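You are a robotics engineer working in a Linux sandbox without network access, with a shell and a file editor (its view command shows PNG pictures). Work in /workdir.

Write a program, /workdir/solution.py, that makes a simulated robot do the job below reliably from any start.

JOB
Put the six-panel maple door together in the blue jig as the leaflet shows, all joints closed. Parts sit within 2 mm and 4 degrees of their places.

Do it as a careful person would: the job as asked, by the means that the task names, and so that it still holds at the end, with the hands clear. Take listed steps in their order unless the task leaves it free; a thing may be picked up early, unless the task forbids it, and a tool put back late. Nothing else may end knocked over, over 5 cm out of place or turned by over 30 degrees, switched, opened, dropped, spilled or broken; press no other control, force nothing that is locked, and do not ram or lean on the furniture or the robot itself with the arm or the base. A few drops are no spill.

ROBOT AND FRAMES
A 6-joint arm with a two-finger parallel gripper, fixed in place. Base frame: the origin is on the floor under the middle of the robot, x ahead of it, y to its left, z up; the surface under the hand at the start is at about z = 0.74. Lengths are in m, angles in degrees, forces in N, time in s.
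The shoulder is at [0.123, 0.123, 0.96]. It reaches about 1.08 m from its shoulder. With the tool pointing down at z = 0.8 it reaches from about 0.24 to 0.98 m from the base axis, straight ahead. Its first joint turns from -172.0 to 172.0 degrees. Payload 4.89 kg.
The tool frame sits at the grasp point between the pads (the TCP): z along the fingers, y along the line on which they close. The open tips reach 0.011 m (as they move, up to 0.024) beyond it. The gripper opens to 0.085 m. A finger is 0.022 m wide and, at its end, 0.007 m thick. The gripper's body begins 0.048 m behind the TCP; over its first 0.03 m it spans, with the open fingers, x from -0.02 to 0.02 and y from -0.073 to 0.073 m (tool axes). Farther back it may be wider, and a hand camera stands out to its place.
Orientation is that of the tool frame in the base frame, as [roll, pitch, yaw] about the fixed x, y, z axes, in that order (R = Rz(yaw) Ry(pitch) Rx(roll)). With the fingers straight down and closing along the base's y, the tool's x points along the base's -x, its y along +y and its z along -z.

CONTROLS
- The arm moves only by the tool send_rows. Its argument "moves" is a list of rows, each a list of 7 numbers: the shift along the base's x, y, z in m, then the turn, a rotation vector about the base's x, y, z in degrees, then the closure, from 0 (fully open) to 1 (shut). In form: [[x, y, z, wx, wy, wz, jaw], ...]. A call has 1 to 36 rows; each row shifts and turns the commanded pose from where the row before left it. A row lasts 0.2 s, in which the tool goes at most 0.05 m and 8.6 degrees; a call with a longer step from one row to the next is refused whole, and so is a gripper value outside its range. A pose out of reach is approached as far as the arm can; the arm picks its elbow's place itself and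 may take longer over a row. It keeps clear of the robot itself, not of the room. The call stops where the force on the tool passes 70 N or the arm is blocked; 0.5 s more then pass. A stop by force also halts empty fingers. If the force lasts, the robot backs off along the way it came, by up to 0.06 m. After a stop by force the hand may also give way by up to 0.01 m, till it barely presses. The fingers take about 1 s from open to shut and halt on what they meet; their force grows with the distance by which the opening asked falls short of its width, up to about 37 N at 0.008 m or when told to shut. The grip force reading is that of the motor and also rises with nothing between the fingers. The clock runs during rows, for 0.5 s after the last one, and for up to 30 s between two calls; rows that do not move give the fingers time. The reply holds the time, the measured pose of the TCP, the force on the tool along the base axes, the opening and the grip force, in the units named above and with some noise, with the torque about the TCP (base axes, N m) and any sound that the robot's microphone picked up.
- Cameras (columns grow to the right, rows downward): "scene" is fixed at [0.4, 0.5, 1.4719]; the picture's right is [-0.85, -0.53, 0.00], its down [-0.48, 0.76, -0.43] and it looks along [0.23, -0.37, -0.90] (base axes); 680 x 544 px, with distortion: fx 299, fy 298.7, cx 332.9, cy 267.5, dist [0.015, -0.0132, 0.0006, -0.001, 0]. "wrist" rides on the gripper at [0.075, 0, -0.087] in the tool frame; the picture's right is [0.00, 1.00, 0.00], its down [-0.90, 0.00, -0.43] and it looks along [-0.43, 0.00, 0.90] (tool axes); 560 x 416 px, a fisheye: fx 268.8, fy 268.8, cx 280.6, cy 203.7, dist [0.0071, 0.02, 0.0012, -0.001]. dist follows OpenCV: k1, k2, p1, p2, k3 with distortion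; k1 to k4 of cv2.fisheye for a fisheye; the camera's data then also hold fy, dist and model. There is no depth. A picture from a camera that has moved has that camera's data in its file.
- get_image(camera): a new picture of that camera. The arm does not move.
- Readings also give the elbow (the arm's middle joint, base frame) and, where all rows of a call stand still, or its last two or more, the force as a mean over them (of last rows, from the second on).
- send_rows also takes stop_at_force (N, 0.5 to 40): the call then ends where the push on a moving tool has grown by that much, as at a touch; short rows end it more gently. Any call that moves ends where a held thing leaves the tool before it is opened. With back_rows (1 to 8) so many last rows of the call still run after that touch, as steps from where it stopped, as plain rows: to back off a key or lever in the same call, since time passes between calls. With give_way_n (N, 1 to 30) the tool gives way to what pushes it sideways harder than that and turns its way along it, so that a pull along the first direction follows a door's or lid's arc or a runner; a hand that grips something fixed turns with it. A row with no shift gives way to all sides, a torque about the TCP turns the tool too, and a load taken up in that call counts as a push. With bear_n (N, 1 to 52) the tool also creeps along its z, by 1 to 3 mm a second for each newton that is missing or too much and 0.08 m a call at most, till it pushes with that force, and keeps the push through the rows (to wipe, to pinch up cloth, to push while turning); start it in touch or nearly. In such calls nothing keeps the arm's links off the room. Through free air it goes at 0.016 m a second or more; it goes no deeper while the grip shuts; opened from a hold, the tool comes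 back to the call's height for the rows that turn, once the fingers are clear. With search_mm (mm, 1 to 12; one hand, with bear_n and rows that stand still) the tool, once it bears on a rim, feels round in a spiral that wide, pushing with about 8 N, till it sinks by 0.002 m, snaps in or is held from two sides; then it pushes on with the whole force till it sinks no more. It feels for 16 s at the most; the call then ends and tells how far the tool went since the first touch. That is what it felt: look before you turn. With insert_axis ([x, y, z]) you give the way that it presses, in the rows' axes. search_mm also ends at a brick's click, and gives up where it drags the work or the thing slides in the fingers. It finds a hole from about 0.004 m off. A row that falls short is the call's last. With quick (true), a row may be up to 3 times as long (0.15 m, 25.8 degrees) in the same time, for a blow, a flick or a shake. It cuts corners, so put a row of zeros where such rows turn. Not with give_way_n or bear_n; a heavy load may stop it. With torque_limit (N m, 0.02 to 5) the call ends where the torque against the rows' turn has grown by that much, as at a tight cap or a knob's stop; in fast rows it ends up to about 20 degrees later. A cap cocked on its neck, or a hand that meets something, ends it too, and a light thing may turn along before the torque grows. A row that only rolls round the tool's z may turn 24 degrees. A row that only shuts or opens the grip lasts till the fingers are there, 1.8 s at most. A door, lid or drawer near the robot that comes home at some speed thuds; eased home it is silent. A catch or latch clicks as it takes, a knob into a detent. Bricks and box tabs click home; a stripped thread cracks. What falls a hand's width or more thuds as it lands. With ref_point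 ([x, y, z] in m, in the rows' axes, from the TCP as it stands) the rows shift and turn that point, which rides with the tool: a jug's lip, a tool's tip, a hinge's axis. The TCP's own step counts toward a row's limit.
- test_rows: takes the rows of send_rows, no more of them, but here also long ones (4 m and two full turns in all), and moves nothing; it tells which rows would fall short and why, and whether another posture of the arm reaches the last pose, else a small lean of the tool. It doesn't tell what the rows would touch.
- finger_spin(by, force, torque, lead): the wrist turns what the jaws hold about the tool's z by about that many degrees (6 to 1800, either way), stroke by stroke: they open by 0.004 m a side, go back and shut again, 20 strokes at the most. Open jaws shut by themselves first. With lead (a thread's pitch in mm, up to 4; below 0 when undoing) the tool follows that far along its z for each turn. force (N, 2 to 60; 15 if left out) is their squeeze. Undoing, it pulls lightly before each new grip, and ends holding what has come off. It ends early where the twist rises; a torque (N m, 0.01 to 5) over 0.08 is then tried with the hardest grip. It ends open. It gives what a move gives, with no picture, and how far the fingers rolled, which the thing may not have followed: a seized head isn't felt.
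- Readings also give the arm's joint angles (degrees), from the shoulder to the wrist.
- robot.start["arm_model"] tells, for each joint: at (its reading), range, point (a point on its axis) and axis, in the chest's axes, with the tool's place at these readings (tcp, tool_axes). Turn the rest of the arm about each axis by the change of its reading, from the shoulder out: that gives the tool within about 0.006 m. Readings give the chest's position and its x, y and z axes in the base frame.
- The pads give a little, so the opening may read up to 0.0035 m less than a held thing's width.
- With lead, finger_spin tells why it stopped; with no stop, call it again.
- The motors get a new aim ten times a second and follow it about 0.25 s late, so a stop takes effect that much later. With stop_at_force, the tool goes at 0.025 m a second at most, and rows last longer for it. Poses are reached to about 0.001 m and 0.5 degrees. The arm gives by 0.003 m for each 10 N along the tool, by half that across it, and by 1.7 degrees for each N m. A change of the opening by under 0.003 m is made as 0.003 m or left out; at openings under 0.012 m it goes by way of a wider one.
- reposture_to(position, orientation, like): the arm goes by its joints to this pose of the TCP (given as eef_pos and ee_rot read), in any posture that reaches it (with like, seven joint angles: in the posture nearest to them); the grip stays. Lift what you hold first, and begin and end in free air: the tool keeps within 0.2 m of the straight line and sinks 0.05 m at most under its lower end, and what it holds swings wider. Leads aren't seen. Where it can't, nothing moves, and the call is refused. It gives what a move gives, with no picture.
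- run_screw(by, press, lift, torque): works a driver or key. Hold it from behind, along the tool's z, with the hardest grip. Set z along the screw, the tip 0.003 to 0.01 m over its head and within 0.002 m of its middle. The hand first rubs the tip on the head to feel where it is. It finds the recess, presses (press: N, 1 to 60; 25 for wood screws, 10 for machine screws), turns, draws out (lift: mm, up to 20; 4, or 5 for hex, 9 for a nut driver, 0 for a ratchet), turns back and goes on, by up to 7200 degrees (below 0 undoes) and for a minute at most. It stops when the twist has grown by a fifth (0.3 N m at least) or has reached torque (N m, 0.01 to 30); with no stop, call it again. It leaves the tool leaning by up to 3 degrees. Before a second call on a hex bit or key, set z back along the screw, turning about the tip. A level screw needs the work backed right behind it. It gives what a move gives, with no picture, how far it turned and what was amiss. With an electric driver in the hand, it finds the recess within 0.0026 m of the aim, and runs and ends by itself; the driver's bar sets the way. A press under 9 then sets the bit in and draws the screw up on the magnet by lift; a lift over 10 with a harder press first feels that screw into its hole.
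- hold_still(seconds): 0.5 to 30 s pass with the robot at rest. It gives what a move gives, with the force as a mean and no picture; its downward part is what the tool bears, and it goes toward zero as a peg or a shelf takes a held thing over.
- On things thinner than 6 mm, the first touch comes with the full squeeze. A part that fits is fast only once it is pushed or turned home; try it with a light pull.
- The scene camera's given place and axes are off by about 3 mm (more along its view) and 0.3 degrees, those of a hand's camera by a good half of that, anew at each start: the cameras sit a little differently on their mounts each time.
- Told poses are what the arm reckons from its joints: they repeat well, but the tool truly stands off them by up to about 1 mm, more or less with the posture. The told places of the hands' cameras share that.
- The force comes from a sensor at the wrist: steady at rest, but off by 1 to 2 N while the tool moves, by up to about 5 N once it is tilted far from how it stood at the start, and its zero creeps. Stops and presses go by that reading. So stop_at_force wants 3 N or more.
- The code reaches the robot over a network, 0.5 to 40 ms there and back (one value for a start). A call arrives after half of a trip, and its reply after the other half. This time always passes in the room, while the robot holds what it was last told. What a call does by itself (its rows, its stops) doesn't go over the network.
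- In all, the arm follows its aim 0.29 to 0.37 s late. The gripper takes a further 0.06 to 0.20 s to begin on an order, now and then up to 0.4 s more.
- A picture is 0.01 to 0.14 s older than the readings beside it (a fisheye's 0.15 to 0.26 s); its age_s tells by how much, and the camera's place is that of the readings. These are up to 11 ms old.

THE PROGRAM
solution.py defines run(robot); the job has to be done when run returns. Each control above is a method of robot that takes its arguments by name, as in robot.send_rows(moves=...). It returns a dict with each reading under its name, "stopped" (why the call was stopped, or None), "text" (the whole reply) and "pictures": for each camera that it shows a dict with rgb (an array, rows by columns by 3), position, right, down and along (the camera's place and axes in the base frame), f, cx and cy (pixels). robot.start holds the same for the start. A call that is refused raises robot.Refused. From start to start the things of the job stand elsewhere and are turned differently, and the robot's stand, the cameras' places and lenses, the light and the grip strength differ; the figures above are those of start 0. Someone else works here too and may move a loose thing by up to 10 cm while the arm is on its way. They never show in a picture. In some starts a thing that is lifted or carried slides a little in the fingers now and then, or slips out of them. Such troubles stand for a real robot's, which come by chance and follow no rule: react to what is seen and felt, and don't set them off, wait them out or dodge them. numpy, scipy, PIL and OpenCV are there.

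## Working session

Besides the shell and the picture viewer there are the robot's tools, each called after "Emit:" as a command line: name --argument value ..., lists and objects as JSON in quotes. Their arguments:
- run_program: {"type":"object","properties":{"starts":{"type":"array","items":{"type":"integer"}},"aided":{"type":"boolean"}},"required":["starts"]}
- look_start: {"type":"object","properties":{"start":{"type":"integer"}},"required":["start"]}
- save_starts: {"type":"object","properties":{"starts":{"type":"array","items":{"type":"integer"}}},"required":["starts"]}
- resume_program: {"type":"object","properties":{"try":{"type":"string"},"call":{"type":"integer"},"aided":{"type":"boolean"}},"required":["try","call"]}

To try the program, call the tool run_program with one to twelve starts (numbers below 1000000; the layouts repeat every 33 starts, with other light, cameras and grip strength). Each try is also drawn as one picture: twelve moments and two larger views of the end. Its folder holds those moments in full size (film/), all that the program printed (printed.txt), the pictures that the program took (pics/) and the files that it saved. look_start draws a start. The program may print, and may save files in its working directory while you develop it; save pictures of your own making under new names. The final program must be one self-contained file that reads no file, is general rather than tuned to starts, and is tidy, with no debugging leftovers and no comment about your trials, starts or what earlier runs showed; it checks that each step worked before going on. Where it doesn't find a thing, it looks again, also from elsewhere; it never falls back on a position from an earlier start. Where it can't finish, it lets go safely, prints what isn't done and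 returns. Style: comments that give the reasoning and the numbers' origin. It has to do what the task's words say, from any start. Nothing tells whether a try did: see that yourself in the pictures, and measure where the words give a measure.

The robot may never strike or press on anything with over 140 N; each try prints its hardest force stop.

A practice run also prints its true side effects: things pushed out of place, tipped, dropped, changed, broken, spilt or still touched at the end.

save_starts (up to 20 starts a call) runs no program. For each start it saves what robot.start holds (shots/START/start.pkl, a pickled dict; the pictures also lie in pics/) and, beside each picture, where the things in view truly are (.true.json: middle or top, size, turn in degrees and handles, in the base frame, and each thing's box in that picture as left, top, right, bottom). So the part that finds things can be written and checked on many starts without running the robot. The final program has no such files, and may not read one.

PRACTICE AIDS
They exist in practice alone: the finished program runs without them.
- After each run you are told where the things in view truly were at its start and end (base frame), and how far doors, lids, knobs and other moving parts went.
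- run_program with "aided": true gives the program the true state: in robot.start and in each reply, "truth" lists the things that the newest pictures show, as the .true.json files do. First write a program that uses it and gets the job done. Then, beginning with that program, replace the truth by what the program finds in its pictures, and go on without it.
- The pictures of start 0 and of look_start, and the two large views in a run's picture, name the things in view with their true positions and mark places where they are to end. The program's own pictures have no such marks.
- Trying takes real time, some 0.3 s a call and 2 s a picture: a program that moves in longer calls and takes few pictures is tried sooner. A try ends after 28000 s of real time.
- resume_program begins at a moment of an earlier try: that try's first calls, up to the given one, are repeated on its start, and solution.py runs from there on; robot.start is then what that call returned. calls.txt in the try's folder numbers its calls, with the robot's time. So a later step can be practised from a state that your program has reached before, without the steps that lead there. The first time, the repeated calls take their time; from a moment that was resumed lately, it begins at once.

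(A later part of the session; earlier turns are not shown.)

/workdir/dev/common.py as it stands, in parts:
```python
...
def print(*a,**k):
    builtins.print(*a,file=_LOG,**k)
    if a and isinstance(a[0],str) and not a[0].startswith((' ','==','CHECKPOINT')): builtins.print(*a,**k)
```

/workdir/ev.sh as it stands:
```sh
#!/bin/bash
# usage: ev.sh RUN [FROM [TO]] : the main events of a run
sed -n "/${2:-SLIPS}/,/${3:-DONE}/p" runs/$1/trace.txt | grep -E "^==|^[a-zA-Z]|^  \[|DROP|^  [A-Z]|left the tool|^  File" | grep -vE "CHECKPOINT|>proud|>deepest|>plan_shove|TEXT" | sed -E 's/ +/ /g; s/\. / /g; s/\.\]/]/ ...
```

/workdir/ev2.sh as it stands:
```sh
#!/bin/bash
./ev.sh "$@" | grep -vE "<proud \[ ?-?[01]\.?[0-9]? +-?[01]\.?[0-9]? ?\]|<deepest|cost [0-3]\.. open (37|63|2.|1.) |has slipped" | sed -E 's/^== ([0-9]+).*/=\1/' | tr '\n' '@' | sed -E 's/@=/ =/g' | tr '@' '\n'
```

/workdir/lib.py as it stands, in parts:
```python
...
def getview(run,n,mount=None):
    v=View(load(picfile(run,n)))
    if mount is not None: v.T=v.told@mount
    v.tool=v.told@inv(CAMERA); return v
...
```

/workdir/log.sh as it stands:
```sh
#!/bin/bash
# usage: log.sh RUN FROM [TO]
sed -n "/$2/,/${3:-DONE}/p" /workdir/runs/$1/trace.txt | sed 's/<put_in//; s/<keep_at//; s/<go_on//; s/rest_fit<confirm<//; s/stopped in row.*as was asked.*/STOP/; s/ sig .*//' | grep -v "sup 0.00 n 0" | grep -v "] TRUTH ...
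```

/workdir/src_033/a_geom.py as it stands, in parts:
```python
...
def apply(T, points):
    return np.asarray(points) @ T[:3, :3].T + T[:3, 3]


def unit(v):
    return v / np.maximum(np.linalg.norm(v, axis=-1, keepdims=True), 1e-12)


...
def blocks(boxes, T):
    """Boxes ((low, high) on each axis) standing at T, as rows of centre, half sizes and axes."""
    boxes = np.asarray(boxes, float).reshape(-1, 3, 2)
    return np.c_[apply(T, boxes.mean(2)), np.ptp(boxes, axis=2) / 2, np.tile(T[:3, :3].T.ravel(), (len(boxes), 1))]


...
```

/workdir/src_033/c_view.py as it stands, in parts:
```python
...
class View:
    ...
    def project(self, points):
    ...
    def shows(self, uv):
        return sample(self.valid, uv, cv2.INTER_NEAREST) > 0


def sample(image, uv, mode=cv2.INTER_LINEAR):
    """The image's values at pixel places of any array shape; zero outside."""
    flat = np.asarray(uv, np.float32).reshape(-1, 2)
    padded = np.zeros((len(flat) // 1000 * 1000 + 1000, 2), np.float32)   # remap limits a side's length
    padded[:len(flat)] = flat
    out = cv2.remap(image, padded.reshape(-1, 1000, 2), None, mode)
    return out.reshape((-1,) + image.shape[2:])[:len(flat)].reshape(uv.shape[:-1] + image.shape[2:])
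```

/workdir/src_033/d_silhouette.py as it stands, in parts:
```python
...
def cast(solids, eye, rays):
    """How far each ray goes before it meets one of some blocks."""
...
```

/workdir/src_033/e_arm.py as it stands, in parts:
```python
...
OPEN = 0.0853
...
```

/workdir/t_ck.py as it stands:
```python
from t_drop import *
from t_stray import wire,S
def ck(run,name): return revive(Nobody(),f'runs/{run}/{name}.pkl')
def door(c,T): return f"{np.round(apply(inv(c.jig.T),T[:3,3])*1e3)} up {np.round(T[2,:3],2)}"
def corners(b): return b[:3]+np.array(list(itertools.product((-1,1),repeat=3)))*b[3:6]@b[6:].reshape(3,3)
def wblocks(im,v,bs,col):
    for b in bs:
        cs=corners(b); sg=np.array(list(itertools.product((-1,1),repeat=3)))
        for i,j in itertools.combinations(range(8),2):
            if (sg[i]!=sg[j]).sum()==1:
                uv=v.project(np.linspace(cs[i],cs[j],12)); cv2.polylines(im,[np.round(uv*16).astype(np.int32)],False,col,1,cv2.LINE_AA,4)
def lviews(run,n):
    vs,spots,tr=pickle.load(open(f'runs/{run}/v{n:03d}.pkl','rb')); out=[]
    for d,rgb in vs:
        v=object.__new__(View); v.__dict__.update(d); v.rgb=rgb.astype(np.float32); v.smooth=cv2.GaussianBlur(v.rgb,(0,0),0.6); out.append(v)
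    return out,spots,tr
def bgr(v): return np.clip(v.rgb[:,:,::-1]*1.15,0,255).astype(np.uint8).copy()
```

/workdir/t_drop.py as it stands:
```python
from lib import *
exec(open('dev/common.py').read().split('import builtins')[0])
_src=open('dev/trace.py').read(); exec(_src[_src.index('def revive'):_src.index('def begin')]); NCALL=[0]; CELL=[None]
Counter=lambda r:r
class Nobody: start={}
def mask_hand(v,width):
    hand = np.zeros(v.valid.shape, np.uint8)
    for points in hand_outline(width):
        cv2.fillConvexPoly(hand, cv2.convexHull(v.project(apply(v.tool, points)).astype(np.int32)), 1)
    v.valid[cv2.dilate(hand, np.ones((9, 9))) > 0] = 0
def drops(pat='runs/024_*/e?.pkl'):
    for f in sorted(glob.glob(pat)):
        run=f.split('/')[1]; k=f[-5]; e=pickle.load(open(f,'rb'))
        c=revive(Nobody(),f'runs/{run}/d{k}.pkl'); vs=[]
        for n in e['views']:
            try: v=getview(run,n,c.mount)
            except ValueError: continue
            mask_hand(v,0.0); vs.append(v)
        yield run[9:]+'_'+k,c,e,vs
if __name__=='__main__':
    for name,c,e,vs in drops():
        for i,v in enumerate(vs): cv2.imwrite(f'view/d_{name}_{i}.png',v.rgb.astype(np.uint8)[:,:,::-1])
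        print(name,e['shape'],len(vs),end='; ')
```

View /workdir/view/a.png

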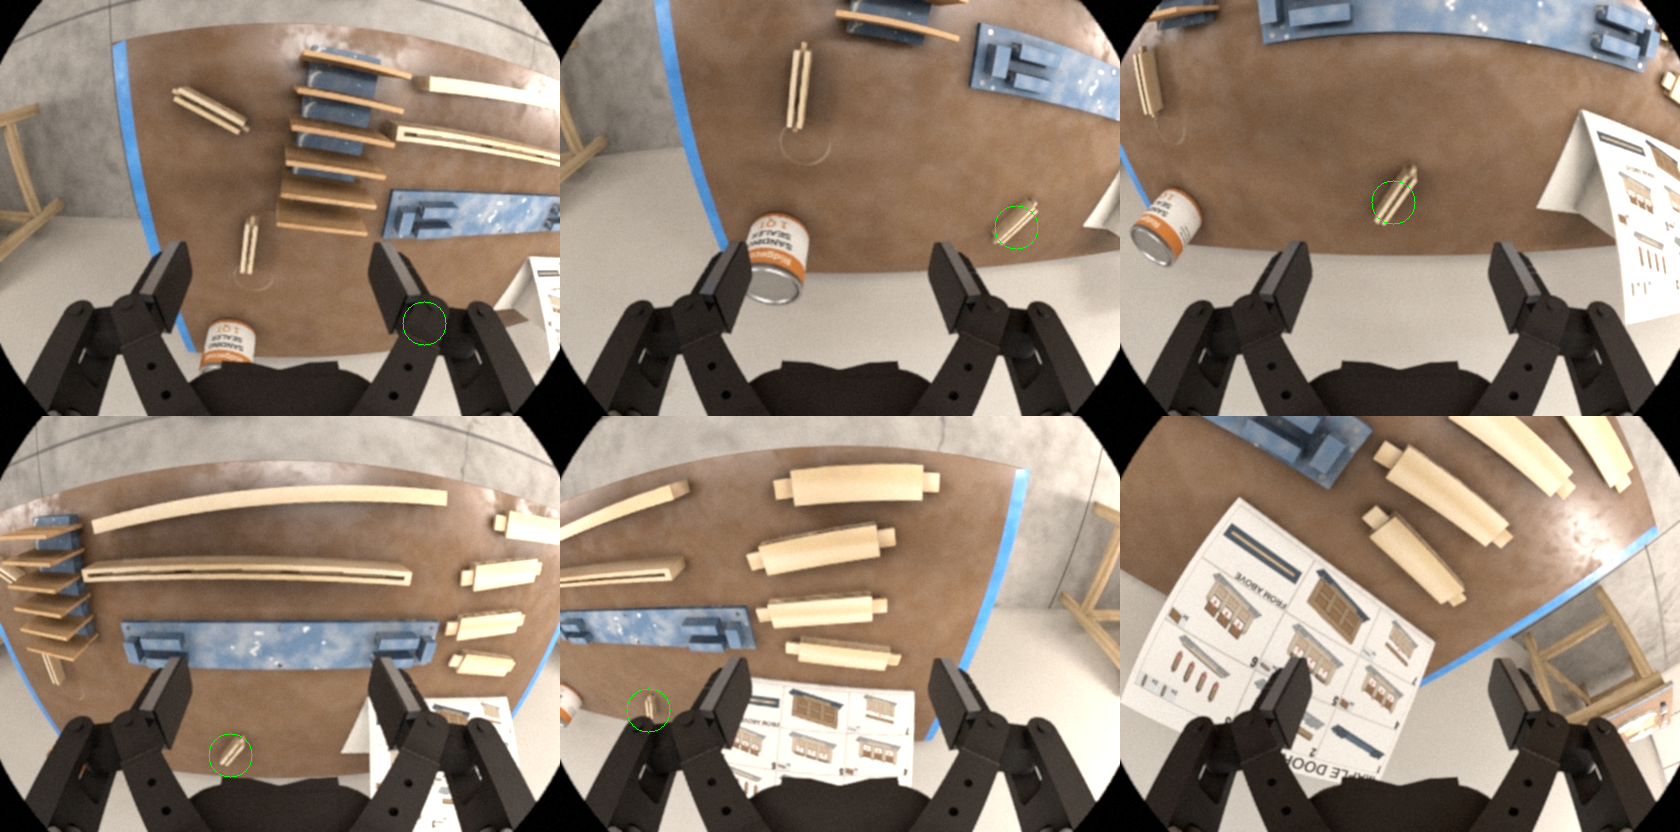

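```bash
cd /workdir && ./ev2.sh 033_start138 | grep -v "> None" | cut -c1-170 | sed -n 1,70p
```

```text
 SLIPS {0: 3.2, 1: 102.3, 8: 7.1}
 [39] DROP stile at [0.6897, 0.1003, 0.8702]
 [40] >forget stile [-0 1 109] up [-0 0.01 1 ]
 [41] >search_door [-0 1 109]
 [53] LOCATE ['stile'] 4 views at [2 0 99] -> stile [-0 -88 9] up [0 -1 0] level err [1.2 1.8 1 ] tilt 90 24s
 [66] LOCATE ['stile'] 5 views at [-32 -62 31] -> stile [-1 -88 9] up [0 1 -0] level err [1.2 1.5 1 ] tilt 90 29s
 [79] >regrip 
 [79] >set_down [0 0 47] up [0 -1 -0]
 [81] >forget stile [-0 0 107] up [0.01 -1 -0.01]
 [82] >search_door [-0 0 107]
 [103] LOCATE ['stile'] 5 views at [-91 -73 30] -> stile [-1 -96 9] up [0 1 -0] level err [0.7 0.4 1 ] tilt 90 28s
 [115] >regrip 
 [115] >set_down [0 0 47] up [-0 1 -0]
 [122] >pick stile [0 0 47] up [-0 1 -0] cost 0.0 open 70 tool z [-0 -0.87 -0.5 ] y [0 0.5 -0.87] =1 =2
 [238] >pick middle rail [406 50 10] up [0 1 0] cost 0.8 open 59 tool z [0.71 0.03 -0.71] y [0.04 -1 -0 ] =3 =4 =5 =6 =7 =8
 [439] DROP muntin at [0.7373, -0.0976, 1.043]
 [439] put_back<keep_at<go_on<f err [-0.1 -0.2 -0.3] part [-198.7 -46.8 289.3] F [0.1 0.2 -0 ] Tq [0.01 0.01 -0.01] w 0.0 the held thing left the tool 
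 [439] >forget muntin [-199 -47 289] up [0.01 0 1 ]
 [440] >search_door [-199 -47 289]
 [450] LOCATE ['muntin'] 4 views at [-199 -0 190] -> muntin [-201 -67 8] up [-0 -1 0.09] err [2.3 1.1 -0.1] tilt 90 13s
 [459] LOCATE ['muntin'] 3 views at [-237 -52 40] -> muntin [-202 -65 9] up [0 -1 0] level err [0.4 0.4 1 ] tilt 90 10s
 [459] >move_over muntin [-202 -65 9] up [0 -1 0]
 [459] >pick muntin [-202 -65 9] up [0 -1 0] cost 7.0 open 51 tool z [0.41 0.18 -0.89] y [-0.06 0.98 0.17]
 [468] >set_down [-175 100 10] up [0 -1 -0]
 [476] <move_over True 5s
 [476] >pick muntin [-175 100 10] up [0 -1 -0] cost 4.8 open 48 tool z [-0 0 -1] y [-0.06 1 0 ]
 [482] >forget muntin [-173 100 10] up [0 -1 -0]
a muntin is not where it was
 [482] >search_door [-173 100 10]
 [494] LOCATE ['muntin'] 5 views at [-110 109 50] -> muntin [-101 101 10] up [-0 -1 -0] level err [0.6 1.1 1 ] tilt 90 19s
 [494] >pick muntin [-101 101 10] up [-0 -1 -0] cost 4.8 open 48 tool z [-0 0 -1] y [0.04 -1 -0 ] =9 =10
 [587] >forget muntin [-54 -104 200] up [0.01 -0 1 ]
 [588] >search_door [-54 -104 200]
 [599] LOCATE ['muntin'] 5 views at [-107 -127 50] -> muntin [-111 -138 15] up [-0 -0 1] level err [1.2 1 0.5] tilt 0 17s
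 [599] >pick muntin [-111 -138 15] up [-0 -0 1] cost 9.7 open 37 tool z [0.82 -0.06 -0.57] y [0.07 1 0 ]
the muntin doesn't go in
 [805] >set_down [-110 -137 15] up [0 0 1]
 [813] >pick muntin [-110 -137 15] up [0 0 1] cost 10.4 open 37 tool z [0.82 -0.06 -0.57] y [0.08 1 0 ]
 [823] >forget muntin [-111 -138 176] up [-0 0 1]
 [824] >search_door [-111 -138 176]
 [836] LOCATE ['muntin'] 5 views at [-113 -133 52] -> muntin [-111 -139 15] up [-0 -0 1] level err [0.6 0.6 0.5] tilt 0 18s
 [836] >pick muntin [-111 -139 15] up [-0 -0 1] cost 11.4 open 37 tool z [0.81 -0.1 -0.57] y [0.12 0.99 0 ]
 [941] <proud [7.7 -4.7] 1s
 [941] >press muntin
 [946] <press 9.0 0s
 [949] <proud [7.4 -4.5] 0s
 [949] >press muntin
 [954] <press 8.8 0s
 [957] <proud [7.3 -4.2] 0s
 [957] >press muntin
 [962] <press 8.9 0s
 [967] <proud None 0s
 [967] >forget muntin [145 -1 136] up [-0 0 1]
the muntin is not in its place
 [967] >search_door [145 -1 136]
no muntin is to be seen
 [1077] >search_door [145 -1 136]
no muntin is to be seen
 [1195] >search_door [145 -1 136]
no muntin is to be seen
 [1314] >search_door [145 -1 136]
no muntin is to be seen
 [1420] >search_door [145 -1 136]
no muntin is to be seen
 [1522] >search_door [145 -1 136]
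Traceback (most recent call last):
 File "solution.py", line 2304, in guarded
 File "solution.py", line 2311, in f
 File "solution.py", line 2299, in go_on
 File "solution.py", line 2074, in keep_at
```

```bash
cd /workdir && ./log.sh 033_start138 "\[599\] >pick" "\[650\]" | grep -v " fit " | cut -c1-175 | head -64; grep "TRUTH" runs/033_start138/trace.txt | python3 -c "
import sys,json
last=None
for l in sys.stdin:
    n=l.split(']')[0].strip(' ['); t=json.loads(l.split('TRUTH')[1]); m=[x[1:] for x in t if 'end rail' in x[0] and x[1][1]>0.2]
    if m!=last and m and int(n)>400: print(n,m); last=m
"
```

```text
  [599] >pick muntin [-111. -138.   15.] up [-0. -0.  1.] cost 9.7 open 37 tool z [ 0.82 -0.06 -0.57] y [0.07 1.   0.  ]
   [600] pick<pick8 err [-0.2 -0.1 -0.7] F [ 0.2 -0.5 -0.3] Tq [ 0.08  0.06 -0.03] w 36.6  
   [604] pick<pick8 err [ 0.3  0.1 -0.4] F [-0.6 -1.2  1. ] Tq [0.02 0.02 0.07] w 36.6  
   [606] pick<pick8 err [ 0.3  0.4 -0.5] F [-0.4 -1.   1.2] Tq [0.05 0.01 0.11] w 36.6  
   [607] pick<pick8 err [ 0.3  0.4 -0.4] F [-0.4 -0.9  1.3] Tq [ 0.06 -0.    0.1 ] w 18.9  
   [608] carry<carry<pick<pick8 err [ 0.4  0.1 -0.9] part [-110.2 -137.6   74.1] F [-0.5 -0.3  0.8] Tq [-0.02  0.01  0.  ] w 18.9  
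   [612] carry<carry<insert<keep err [0.  0.1 0.3] part [145.1  31.3 273.9] F [-0.3 -1.2 -1.2] Tq [ 0.17  0.02 -0.07] w 18.9  
   [613] held truth-mine (door) [ 0.7 -0.1 -0.5] -90.0 1
   [613] HOLD muntin change [-0.15  0.42 -0.28][-0.12  0.19  0.04] after [ 0.6  0.3 -0.2]
  [613] >deepest 
  [613] <deepest 48.0 0s
   [614] carry<carry<insert<keep err [-0.3 -0.  -0.3] part [144.8  -0.4 269.4] F [-0.7 -1.  -1.2] Tq [ 0.15  0.05 -0.04] w 18.9  
   [615] aim_with<insert err [-0.2  0.1  0.2] part [144.9  -0.3 263.2] F [-0.  -1.6 -1. ] Tq [ 0.25  0.08 -0.2 ] w 18.9  
   [616] go<lower<lower8<insert err [-0.2 -0.2  0.6] part [144.9  -0.6 261.1] F [ 0.  -1.5 -0.5] Tq [ 0.23 -0.02 -0.15] w 18.9  
   [617] go<lower<lower8<insert err [-0.1 -0.3  0.3] part [145.   -0.7 258.8] F [-0.3 -1.5 -0.7] Tq [ 0.2  -0.   -0.13] w 18.9  
   [618] go<lower<lower8<insert err [ 0.  -0.1 -0.1] part [145.1  -0.5 256.4] F [-0.4 -1.1 -0.7] Tq [ 0.18  0.01 -0.1 ] w 18.9  
   [619] go<lower<lower8<insert err [ 0.  -0.1 -0.1] part [145.1  -0.5 254.4] F [-0.2 -0.9 -0.6] Tq [ 0.16 -0.03 -0.06] w 18.9  
   [620] go<lower<lower8<insert err [ 0.1 -0.  -0.1] part [145.2  -0.4 252.4] F [-0.4 -1.  -1.4] Tq [ 0.16  0.01 -0.07] w 18.9  
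   [621] go<lower<lower8<insert err [-0.2 -0.  -0.2] part [144.9  -0.4 250.3] F [-0.2 -1.4 -1.2] Tq [ 0.22  0.04 -0.17] w 18.9  
   [622] go<lower<lower8<insert err [-0.2 -0.1  0.1] part [144.9  -0.5 236.6] F [-0.5 -1.2 -0.9] Tq [ 0.19  0.02 -0.11] w 18.9  
   [623] go<lower<lower8<insert err [-0.1 -0.1  0. ] part [145.   -0.5 234.5] F [-0.5 -1.  -1.1] Tq [ 0.18  0.01 -0.11] w 18.9  
   [624] go<lower<lower8<insert err [-0.2 -0.   0. ] part [144.9  -0.4 232.5] F [-0.4 -1.5 -1.3] Tq [ 0.23  0.08 -0.16] w 18.9  
   [625] go<lower<lower8<insert err [-0.2 -0.3  0.7] part [144.9  -0.8 231.3] F [-1.1 -0.9  1.4] Tq [ 0.18  0.13 -0.09] w 18.9  
   [626] go<lower<lower8<insert err [-0.6 -0.3  2.5] part [144.5  -0.8 231.1] F [-2.1 -0.7  6.4] Tq [ 0.22  0.14 -0.06] w 18.9  
   [627] lower<lower8<insert<kee err [-0.1  0.1  0.1] part [144.5  -0.3 232.8] F [-0.3 -1.4 -1.1] Tq [ 0.21  0.04 -0.14] w 18.9  
   [628] go<lower<lower8<insert err [-0.1 -0.   0.3] part [144.5  -0.5 231. ] F [-1.  -1.2  0.7] Tq [ 0.19 -0.02 -0.11] w 18.9  
   [629] go<lower<lower8<insert err [-0.1 -0.   2.3] part [144.5  -0.5 231.1] F [-1.4 -1.1  5.1] Tq [ 0.2   0.02 -0.09] w 18.9  
   [630] lower<lower8<insert<kee err [ 0.5 -0.2  0.1] part [144.4  -0.6 232.8] F [-0.1 -1.4 -1.3] Tq [ 0.19  0.08 -0.13] w 18.9  
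   [631] go<lower<lower8<insert err [-0.4  0.3 -0.1] part [143.5  -0.1 230.6] F [-0.1 -1.4 -1.3] Tq [ 0.19  0.07 -0.12] w 18.9  
   [632] go<lower<lower8<insert err [-0.5  0.3 -0. ] part [143.4  -0.1 228.7] F [-0.5 -1.2 -1.1] Tq [ 0.2   0.01 -0.13] w 18.9  
   [633] go<lower<lower8<insert err [-0.5  0.4 -0. ] part [143.4   0.  226.7] F [-0.1 -0.9 -1.4] Tq [ 0.17  0.1  -0.08] w 18.9  
   [634] go<lower<lower8<insert err [-0.5  0.2 -0.3] part [143.4  -0.2 224.4] F [ 0.2 -1.3 -1.1] Tq [ 0.19  0.1  -0.1 ] w 18.9  
   [635] go<lower<lower8<insert err [-0.5  0.4 -0.3] part [143.4   0.  222.4] F [ 0.  -1.2 -1. ] Tq [ 0.19  0.07 -0.11] w 18.9  
   [636] go<lower<lower8<insert err [-0.4  0.4 -0. ] part [143.5   0.  220.7] F [-0.4 -1.  -1.1] Tq [ 0.16  0.09 -0.07] w 18.9  
   [637] go<lower<lower8<insert err [-0.5  0.3 -0.4] part [143.4  -0.1 218.3] F [-0.4 -1.  -1.1] Tq [ 0.17  0.08 -0.07] w 18.9  
   [638] go<lower<lower8<insert err [-0.3 -0.  -0.3] part [143.6  -0.4 216.4] F [-0.7 -1.6 -1. ] Tq [ 0.19 -0.03 -0.12] w 18.9  
   [639] go<lower<lower8<insert err [-0.8 -0.  29.5] part [143.1  -0.4 213.4] F [-0.4 -1.3 -0.2] Tq [ 0.18 -0.03 -0.11] w 18.9 STOP
   [640] carry<carry<insert<keep err [ 1.2  0.1 -0.1] part [144.2  -0.3 274.3] F [-0.2 -1.2 -1.1] Tq [ 0.2   0.07 -0.15] w 18.9  
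   [641] carry<carry<insert<keep err [0.6 0.2 0.3] part [145.6  31.3 274.3] F [-0.6 -1.3 -1.4] Tq [ 0.21  0.04 -0.15] w 18.9  
   [642] held truth-mine (door) [-0.1  1.1  0.3] -90.0 0
   [642] HOLD muntin change [-0.1   0.15 -0.02][-0.27 -0.01  0.08] after [-0.2  1.2  0.3]
  [642] >deepest 
  [642] <deepest 48.0 0s
   [643] carry<carry<insert<keep err [ 0.7  0.1 -0.4] part [145.7  -0.3 269.8] F [-0.1 -1.5 -1. ] Tq [ 0.23  0.08 -0.17] w 18.9  
   [644] aim_with<insert err [0.7 0.2 0.3] part [145.7  -0.3 263.9] F [-0.2 -1.9 -1. ] Tq [ 0.26  0.03 -0.21] w 18.9  
   [645] aim_with<insert err [1.1 0.3 0.3] part [145.6  -0.2 263.9] F [-0.2 -2.  -0.9] Tq [ 0.23  0.05 -0.16] w 18.9  
   [646] go<lower<lower8<insert err [ 1.2  0.1 -0.6] part [145.7  -0.4 260.5] F [-0.3 -1.1 -0.8] Tq [ 0.18 -0.02 -0.08] w 18.9  
   [647] go<lower<lower8<insert err [ 1.3  0.2 -0.1] part [145.8  -0.3 259. ] F [-0.3 -0.9 -0.7] Tq [ 0.17 -0.   -0.09] w 18.9  
   [648] go<lower<lower8<insert err [ 1.2  0.3 -0.1] part [145.7  -0.2 257. ] F [-0.3 -1.2 -1.2] Tq [ 0.2   0.08 -0.13] w 18.9  
   [649] go<lower<lower8<insert err [ 1.2  0.4 -0.2] part [145.7  -0.1 254.9] F [-0.3 -1.1 -1.4] Tq [ 0.19  0.12 -0.11] w 18.9  
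   [650] go<lower<lower8<insert err [ 1.1  0.1 -0.4] part [145.6  -0.5 252.7] F [-0.2 -1.7 -0.9] Tq [ 0.24 -0.02 -0.17] w 18.9  
402 [[[0.69, 0.318, 0.877], -90.0, 180]]
642 [[[0.691, 0.318, 0.877], -90.0, 180]]
678 [[[0.69, 0.317, 0.877], -90.0, 180]]
708 [[[0.69, 0.318, 0.877], -90.0, 180]]
738 [[[0.69, 0.318, 0.877], -89.0, 180]]
771 [[[0.69, 0.317, 0.877], -90.0, 180]]
804 [[[0.689, 0.318, 0.937], -89.0, 179]]
809 [[[0.631, 0.256, 0.819], -91.0, 138]]
892 [[[0.63, 0.256, 0.818], -91.0, 138]]
914 [[[0.63, 0.256, 0.818], -90.0, 138]]
939 [[[0.584, 0.257, 0.772], -90.0, 106]]
```

```bash
cd /workdir && ./log.sh 033_start138 "\[650\]" "\[809\]" | grep -v " fit " | grep -B3 -A1 -E "STOP|HOLD" | grep -vE "deepest|^--|carry" | sed 's/go<lower<lower8<insert//; s/lower<lower8<insert<kee/n/' | cut -c1-150 | head -64; grep -n "\[639\]" runs/033_start138/trace.txt | cut -c1-400; sed -n 639,640p runs/033_start138/calls.txt | cut -c1-300
```

```text
   [672]  err [ 0.4  0.4 -0.4] part [143.3  -0.1 221.4] F [-0.2 -1.4 -0.5] Tq [ 0.18 -0.01 -0.09] w 18.9  
   [673]  err [ 0.4  0.3 -0.5] part [143.3  -0.2 219.3] F [-0.2 -1.4 -0.6] Tq [ 0.21 -0.   -0.14] w 18.9  
   [674]  err [ 0.7  0.2 -0.3] part [143.6  -0.4 217.5] F [-0.1 -1.4 -0.9] Tq [ 0.19  0.06 -0.12] w 18.9  
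   [675]  err [ 0.3 -0.3 29.1] part [143.2  -0.9 213.5] F [-0.6 -1.2 -0.8] Tq [ 0.11  0.02 -0.1 ] w 18.9 STOP
   [678] held truth-mine (door) [0.  0.8 1.2] -90.0 1
   [678] HOLD muntin change [ 0.07 -0.15  0.45][-0.3  -0.68 -0.16] after [0.1 0.7 0.8]
   [708] held truth-mine (door) [-0.4  0.7  0.6] -89.0 0
   [708] HOLD muntin change [0.03 0.05 0.07][-0.09  0.06 -0.04] after [-0.3  0.8  0.5]
   [732]  err [0.3 1.1 0.1] part [143.5  -1.6 221.7] F [-0.3 -1.2 -1. ] Tq [ 0.18  0.03 -0.11] w 18.9  
   [733]  err [ 0.3  1.1 -0.1] part [143.5  -1.6 219.5] F [-0.1 -1.4 -0.6] Tq [ 0.19 -0.02 -0.11] w 18.9  
   [734]  err [0.3 1.  0.8] part [143.5  -1.7 218.4] F [-0.2 -1.3 -0.6] Tq [ 0.19 -0.02 -0.12] w 18.9  
   [735]  err [-0.3  0.7 29.1] part [142.9  -1.9 213.5] F [-1.1 -1.1 -0. ] Tq [ 0.2  -0.02 -0.12] w 18.9 STOP
   [738] held truth-mine (door) [-0.2  1.1  0.5] -90.0 1
   [738] HOLD muntin change [ 0.03 -0.01  0.03][-0.08 -0.04  0.13] after [-0.1  1.1  0.5]
   [745]  err [ 0.7 -0.6 -0.1] part [147.8  -0.7 254.7] F [-0.4 -1.3 -0.9] Tq [ 0.2  -0.03 -0.12] w 18.9  
   [746]  err [ 0.7 -0.4 -0.1] part [147.8  -0.5 252.7] F [ 0.  -1.8 -0.8] Tq [ 0.23  0.08 -0.17] w 18.9  
   [747]  err [ 0.8 -0.6 -0.4] part [147.9  -0.7 250.4] F [-0.2 -1.5 -1.2] Tq [ 0.19  0.07 -0.1 ] w 18.9  
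   [748]  err [ 0.9 -0.9  9.5] part [148.   -1.  246.2] F [-0.1 -1.  -0. ] Tq [ 0.17  0.01 -0.09] w 18.9 STOP
   [749] n err [ 0.3  0.  -0.2] part [147.8  -1.  248.1] F [-0.5 -1.4 -1.3] Tq [ 0.21  0.05 -0.14] w 18.9  
   [750]  err [ 0.5 -0.3  9.1] part [148.   -1.3 246. ] F [-0.2 -1.5 -0. ] Tq [ 0.2   0.02 -0.13] w 18.9 STOP
   [751] n err [-0.5  0.7 -0.2] part [146.8  -0.6 247.9] F [-0.4 -1.2 -1.3] Tq [ 0.18  0.07 -0.12] w 18.9  
   [765]  err [-0.9  0.1  0.2] part [144.4  -1.2 222.1] F [ 0.  -1.1 -0.9] Tq [ 0.18  0.04 -0.1 ] w 18.9  
   [766]  err [-0.9  0.1 -0.3] part [144.4  -1.2 219.6] F [ 0.  -0.6 -1.4] Tq [ 0.13  0.1  -0.02] w 18.9  
   [767]  err [-0.9  0.1 -0.3] part [144.4  -1.1 217.6] F [-0.6 -1.  -1.1] Tq [ 0.18  0.05 -0.1 ] w 18.9  
   [768]  err [-1.9  0.1 29.7] part [143.4  -1.2 214.1] F [-0.7 -1.4 -0.3] Tq [ 0.23  0.08 -0.15] w 18.9 STOP
   [771] held truth-mine (door) [0.2 0.4 0.6] -90.0 1
   [771] HOLD muntin change [-0.04  0.09  0.03][-0.08  0.01 -0.02] after [0.1 0.5 0.5]
   [796]  err [ 1.   0.6 -0.4] part [143.3   0.5 220.8] F [-0.4 -1.6 -1. ] Tq [ 0.22  0.08 -0.13] w 18.9  
   [797]  err [ 1.   0.5 -0.1] part [143.3   0.4 219. ] F [-0.2 -1.2 -1.3] Tq [ 0.18  0.1  -0.09] w 18.9  
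   [798]  err [ 0.9  0.8 -0.5] part [143.2   0.7 216.6] F [-0.1 -1.6 -1.1] Tq [ 0.23  0.07 -0.17] w 18.9  
   [799]  err [ 0.7 -0.1 29.1] part [143.   -0.1 213.4] F [ 1.  -1.8 -2.3] Tq [ 0.17  0.18 -0.15] w 18.9 STOP
   [800] n err [ 0.6  0.5 -0.3] part [144.5   0.4 215.1] F [ 0.2 -0.9 -2.7] Tq [ 0.1   0.16 -0.05] w 18.9  
   [801]  err [ 0.3  0.3 29.3] part [144.2   0.2 213.6] F [-0.7 -1.9 -0.6] Tq [ 0.14  0.07 -0.16] w 18.9 STOP
   [803] put_back<f err [ 0.2 -0.2  0.2] part [144.4  -0.  274.3] F [-0.2 -1.2 -2.8] Tq [ 0.16  0.15 -0.13] w 18.9  
   [804] held truth-mine (door) [-0.   0.4  0.3] -90.0 1
   [804] OFF end rail [0.689, 0.318, 0.937] -89.0 179 [-1. -1. 60.]
   [804] HOLD muntin change [-0.1  -0.07 -0.1 ][-0.11  0.23  0.32] after [-0.1  0.3  0.4]
   [805] withdraw<put_back<go_o err [ 0.4 -0.   0. ] part [144.7   0.2 324.1] F [-0.5 -1.7 -2.1] Tq [ 0.23  0.07 -0.17] w 18.9  
1318:   [639] go<lower<lower8<insert err [-0.8 -0.  29.5] part [143.1  -0.4 213.4] F [-0.4 -1.3 -0.2] Tq [ 0.18 -0.03 -0.11] w 18.9 stopped in row 3: the force on the tool changed by as much as was asked; the commanded pose now lies on the row's line, as far along as the tool got 
639 1353.3 s send_rows
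640 1355.9 s send_rows
```

```bash
cd /workdir && ./ev2.sh 033_start143 | cut -c1-170 | sed -n 1,44p
```

```text
 SLIPS {0: 6.4, 7: 100.1, 10: 101.4}
 [40] DROP stile at [0.7903, 0.199, 0.8358]
 [41] >forget stile [-0 -0 74] up [0.01 -0 1 ]
 [42] >search_door [-0 -0 74]
 [51] LOCATE ['stile'] 3 views at [2 0 82] -> stile [0 0 34] up [0 -0 1] err [-0.6 0 0.7] tilt 0 24s
 [63] LOCATE ['stile'] 5 views at [-17 -1 46] -> stile [0 -0 34] up [-0 -0.01 1 ] err [-0 -0.2 0.1] tilt 0 25s =1
 [65] >move_over muntin [-78 -168 15] up [0 0 1]
 [73] >set_down [-150 125 15] up [0 0 1]
 [81] <move_over True 2s =2
 [116] >pick middle rail [400 46 9] up [0 1 0] cost 1.0 open 55 tool z [0.71 0.02 -0.71] y [0.02 -1 -0 ] =3 =4 =5 =6 =7
 [290] DROP panel at [0.781, 0.3443, 1.079]
 [291] >forget panel [145 9 298] up [0.01 -0 1 ]
 [292] >search_door [145 9 298]
 [301] LOCATE ['panel'] 3 views at [145 0 194] -> None 10s
 [314] LOCATE ['panel'] 5 views at [-664 108 44] -> None 17s
 [325] LOCATE ['panel'] 5 views at [-660 -12 46] -> None 16s
 [333] LOCATE ['panel'] 3 views at [-4 39 58] -> panel [-38 19 53] up [-0 -0.01 1 ] err [0.9 0.4 -1.1] tilt 180 9s
 [333] >move_over panel [-38 19 53] up [-0 -0.01 1 ]
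 [333] <move_over False 3s
 [333] >shove panel [-38 19 53] up [-0 -0.01 1 ]
 [333] <plan_shove ('[-38 33 117] up [-0.82 0 -0.57]', array([86., 83., -0]), True) 0s
 [341] >forget panel [-38 19 53] up [-0 -0.01 1 ]
 [341] >search_door [-38 19 53]
 [353] LOCATE ['panel'] 5 views at [-22 78 54] -> panel [-19 65 10] up [0.01 0.98 0.19] err [0.1 -0.3 -0.5] tilt 79 14s
 [353] >move_over panel [-19 65 10] up [0.01 0.98 0.19]
 [353] <move_over False 0s
 [353] >shove panel [-19 65 10] up [0.01 0.98 0.19]
 [353] <plan_shove ('[-20 63 39] up [-0.34 0 -0.94]', array([16., 47., -0]), True) 0s
 [359] >forget panel [-19 65 10] up [0.01 0.98 0.19]
 [359] >search_door [-19 65 10]
 [370] LOCATE ['panel'] 5 views at [-15 85 53] -> panel [-14 76 9] up [-0 -0.99 -0.17] err [0.4 0 -1 ] tilt 80 15s
 [370] >move_over panel [-14 76 9] up [-0 -0.99 -0.17]
 [370] <move_over False 0s
 [370] >shove panel [-14 76 9] up [-0 -0.99 -0.17]
 [370] <plan_shove ('[-14 54 41] up [-0.34 0 -0.94]', array([35., 35., -0]), True) 0s
 [377] >forget panel [-14 76 9] up [-0 -0.99 -0.17]
 [377] >search_door [-14 76 9]
 [389] LOCATE ['panel'] 5 views at [2 102 52] -> panel [6 96 3] up [0 1 -0] level err [-0.7 -0.2 0.1] tilt 90 14s
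 [389] >move_over panel [6 96 3] up [0 1 -0]
 [389] <move_over False 0s =8 =9 =10
 [581] DROP muntin at [0.7895, 0.3445, 1.0176]
 [582] >forget muntin [145 1 263] up [-0 -0 1]
 [583] >search_door [145 1 263]
 [590] LOCATE ['muntin'] 3 views at [145 -0 177] -> muntin [145 1 136] up [-0.02 -0.01 1 ] err [0.1 -0.7 0.3] tilt 0 10s =11
```

```bash
cd /workdir && ./ev2.sh 033_start143 "\[389\] <move_over" | cut -c1-170 | sed -n 1,30p; ./log.sh 033_start143 "\[389\] <move_over" "== 8" | grep -vE " fit |lower" | cut -c1-160 | head -40
```

```text
 [389] <move_over False 0s =8 =9 =10
 [581] DROP muntin at [0.7895, 0.3445, 1.0176]
 [582] >forget muntin [145 1 263] up [-0 -0 1]
 [583] >search_door [145 1 263]
 [590] LOCATE ['muntin'] 3 views at [145 -0 177] -> muntin [145 1 136] up [-0.02 -0.01 1 ] err [0.1 -0.7 0.3] tilt 0 10s =11
 [592] >move_over panel [6 96 3] up [0 1 -0]
 [592] <move_over False 0s =12
 [630] >move_over panel [6 96 3] up [0 1 -0]
 [630] <move_over False 0s =13
 [677] >move_over panel [6 96 3] up [0 1 -0]
 [677] <move_over False 0s
 [677] >shove panel [6 96 3] up [0 1 -0]
 [677] <plan_shove ('[6 96 30] up [0 0 -1]', array([-44., 24., 0]), True) 0s
 [683] >forget panel [6 96 3] up [0 1 -0]
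 [683] >search_door [6 96 3]
 [696] LOCATE ['panel'] 5 views at [-31 123 52] -> panel [-37 118 3] up [0 1 -0] level err [-0.6 -0.1 0.1] tilt 90 17s
 [696] >pick panel [-37 118 3] up [0 1 -0] cost 7.8 open 85 tool z [-0 0 -1] y [-0.02 1 0 ]
 [710] >forget panel [271 230 265] up [-0.16 0.24 -0.96]
 [710] >search_door [271 230 265]
 [725] LOCATE ['panel'] 5 views at [-664 103 45] -> None 21s
 [734] LOCATE ['panel'] 4 views at [-659 -32 46] -> None 15s
 [758] LOCATE ['panel'] 5 views at [-0 268 30] -> None 16s
 [774] LOCATE ['panel'] 5 views at [-352 274 31] -> None 16s
no panel is to be seen
 [781] >search_door [271 230 265]
 [794] LOCATE ['panel'] 5 views at [-655 76 39] -> None 19s
 [803] LOCATE ['panel'] 4 views at [-656 -38 45] -> None 15s
 [829] LOCATE ['panel'] 5 views at [-5 267 30] -> None 17s
 [846] LOCATE ['panel'] 5 views at [-344 272 32] -> None 16s
no panel is to be seen
  [389] <move_over False 0s
  [389] >pick panel [-409.  140.   50.] up [0. 0. 1.] cost 1.8 open 24 tool z [-0.  0. -1.] y [-0.2   0.98  0.  ]
   [390] pick<pick8 err [-0.2 -0.5 -0.5] F [ 0.5 -0.3 -0.3] Tq [ 0.02  0.13 -0.06] w 24.1  
   [393] pick<pick8 err [ 0.8 -0.3  0.1] F [ 0.2  0.  -0.6] Tq [-0.06  0.07 -0.02] w 24.1  
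   [395] pick<pick8 err [ 0.5 -0.6 -0.3] F [ 0.3  0.2 -0.2] Tq [-0.03  0.06  0.  ] w 24.1  
   [396] pick<pick8 err [ 0.5 -0.7 -0.2] F [ 0.3  0.1 -0.1] Tq [-0.04  0.05  0.  ] w 5.6  
   [397] carry<carry<pick<pick8 err [-0.2 -0.1 -0.1] part [-408.7  140.2  110.1] F [ 0.9  0.7 -0.6] Tq [-0.1   0.15 -0.03] w 5.6  
   [400] carry<carry<insert<keep err [0.4 0.3 0.1] part [145.6  25.7 300.9] F [ 0.3 -0.1 -0.2] Tq [ 0.02  0.07 -0.01] w 5.6  
   [401] held truth-mine (door) [-0.7 -0.4 -0.4] -90.0 0
   [401] HOLD panel change [-0.27 -0.08 -0.17][-0.13  0.45 -0.06] after [-0.4 -0.3 -0.2]
  [401] >deepest 
  [401] <deepest 29.0 0s
   [402] carry<carry<insert<keep err [ 0.1 -0.2 -0.3] part [145.5   0.4 296.5] F [ 0.5  0.3 -0.9] Tq [-0.03  0.05  0.01] w 5.6  
   [403] aim_with<insert err [0.  0.  0.4] part [145.4   0.6 290.3] F [-0.1  0.1 -0.5] Tq [ 0.   -0.02 -0.  ] w 5.6  
   [417] let_go<lg8<insert err [ 0.  -0.3  0.6] part [145.3   0.3 118.4] F [0.9 0.5 0.2] Tq [-0.06  0.14  0.  ] w 19.9  
   [418] withdraw<let_go<lg8<insert<put err [ 0.  -0.1  1.4] F [ 0.9  0.3 -1.2] Tq [-0.05  0.12 -0.02] w 19.9  
  [421] <proud [-0.6 -0.9] 0s
CHECKPOINT c8 call 421 clock 985.8
== 8 muntin
```

```bash
cd /workdir && cat > t_gr.py <<'EOF'
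from t_ck import *
def tourviews(run,c):
    n0=NCALL[0]
    calls=[int(l.split()[0]) for l in open(f'runs/{run}/calls.txt') if 'get_image' in l and l[0].isdigit()]
    vs=[]
    for n in [n for n in calls if n<=n0][-6:]:
        v=getview(run,n,c.mount); mask_hand(v,OPEN); vs.append(v)
    return vs
def maps(c,views):
    grid = np.dstack(np.meshgrid(np.arange(-0.9, 0.9, 0.005), np.arange(-0.6, 0.5, 0.005), 0.0))
    points, blues = apply(c.jig.T, grid), []
    for view in views:
        uv, rays = view.project(points), unit(points - view.eye)
        bare = np.isinf(cast([p.blocks() for p in c.parts], view.eye, rays))
        blue = np.log(sample(view.smooth, uv) + 2) @ [-1, 0, 1]
        blues.append(np.ma.masked_where(~(view.shows(uv) & bare & (rays[..., 2] < -0.45)), blue))
    return grid,np.ma.stack(blues)
if __name__=='__main__':
    ims=[]
    for run in sys.argv[1:]:
        c=ck(run,'c0'); grid,b=maps(c,tourviews(run,c)); blue=np.ma.median(b,0)
        near=(np.abs(grid[...,0])<0.5)&(np.abs(grid[...,1])<0.2)
        blue=blue-np.ma.median(blue[near])
        im=cv2.applyColorMap(np.clip((blue.filled(0)+0.2)*255/0.9,0,255).astype(np.uint8),cv2.COLORMAP_JET); im[blue.mask]=0
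        ims.append(im)
    cv2.imwrite('view/a.png',np.vstack([np.hstack(ims[i:i+4]) for i in range(0,len(ims),4)]))
EOF
python3 t_gr.py 033_start{132,133,134,135,136,137,138,139,142,143,144,146}
```

```text
(no output)
```

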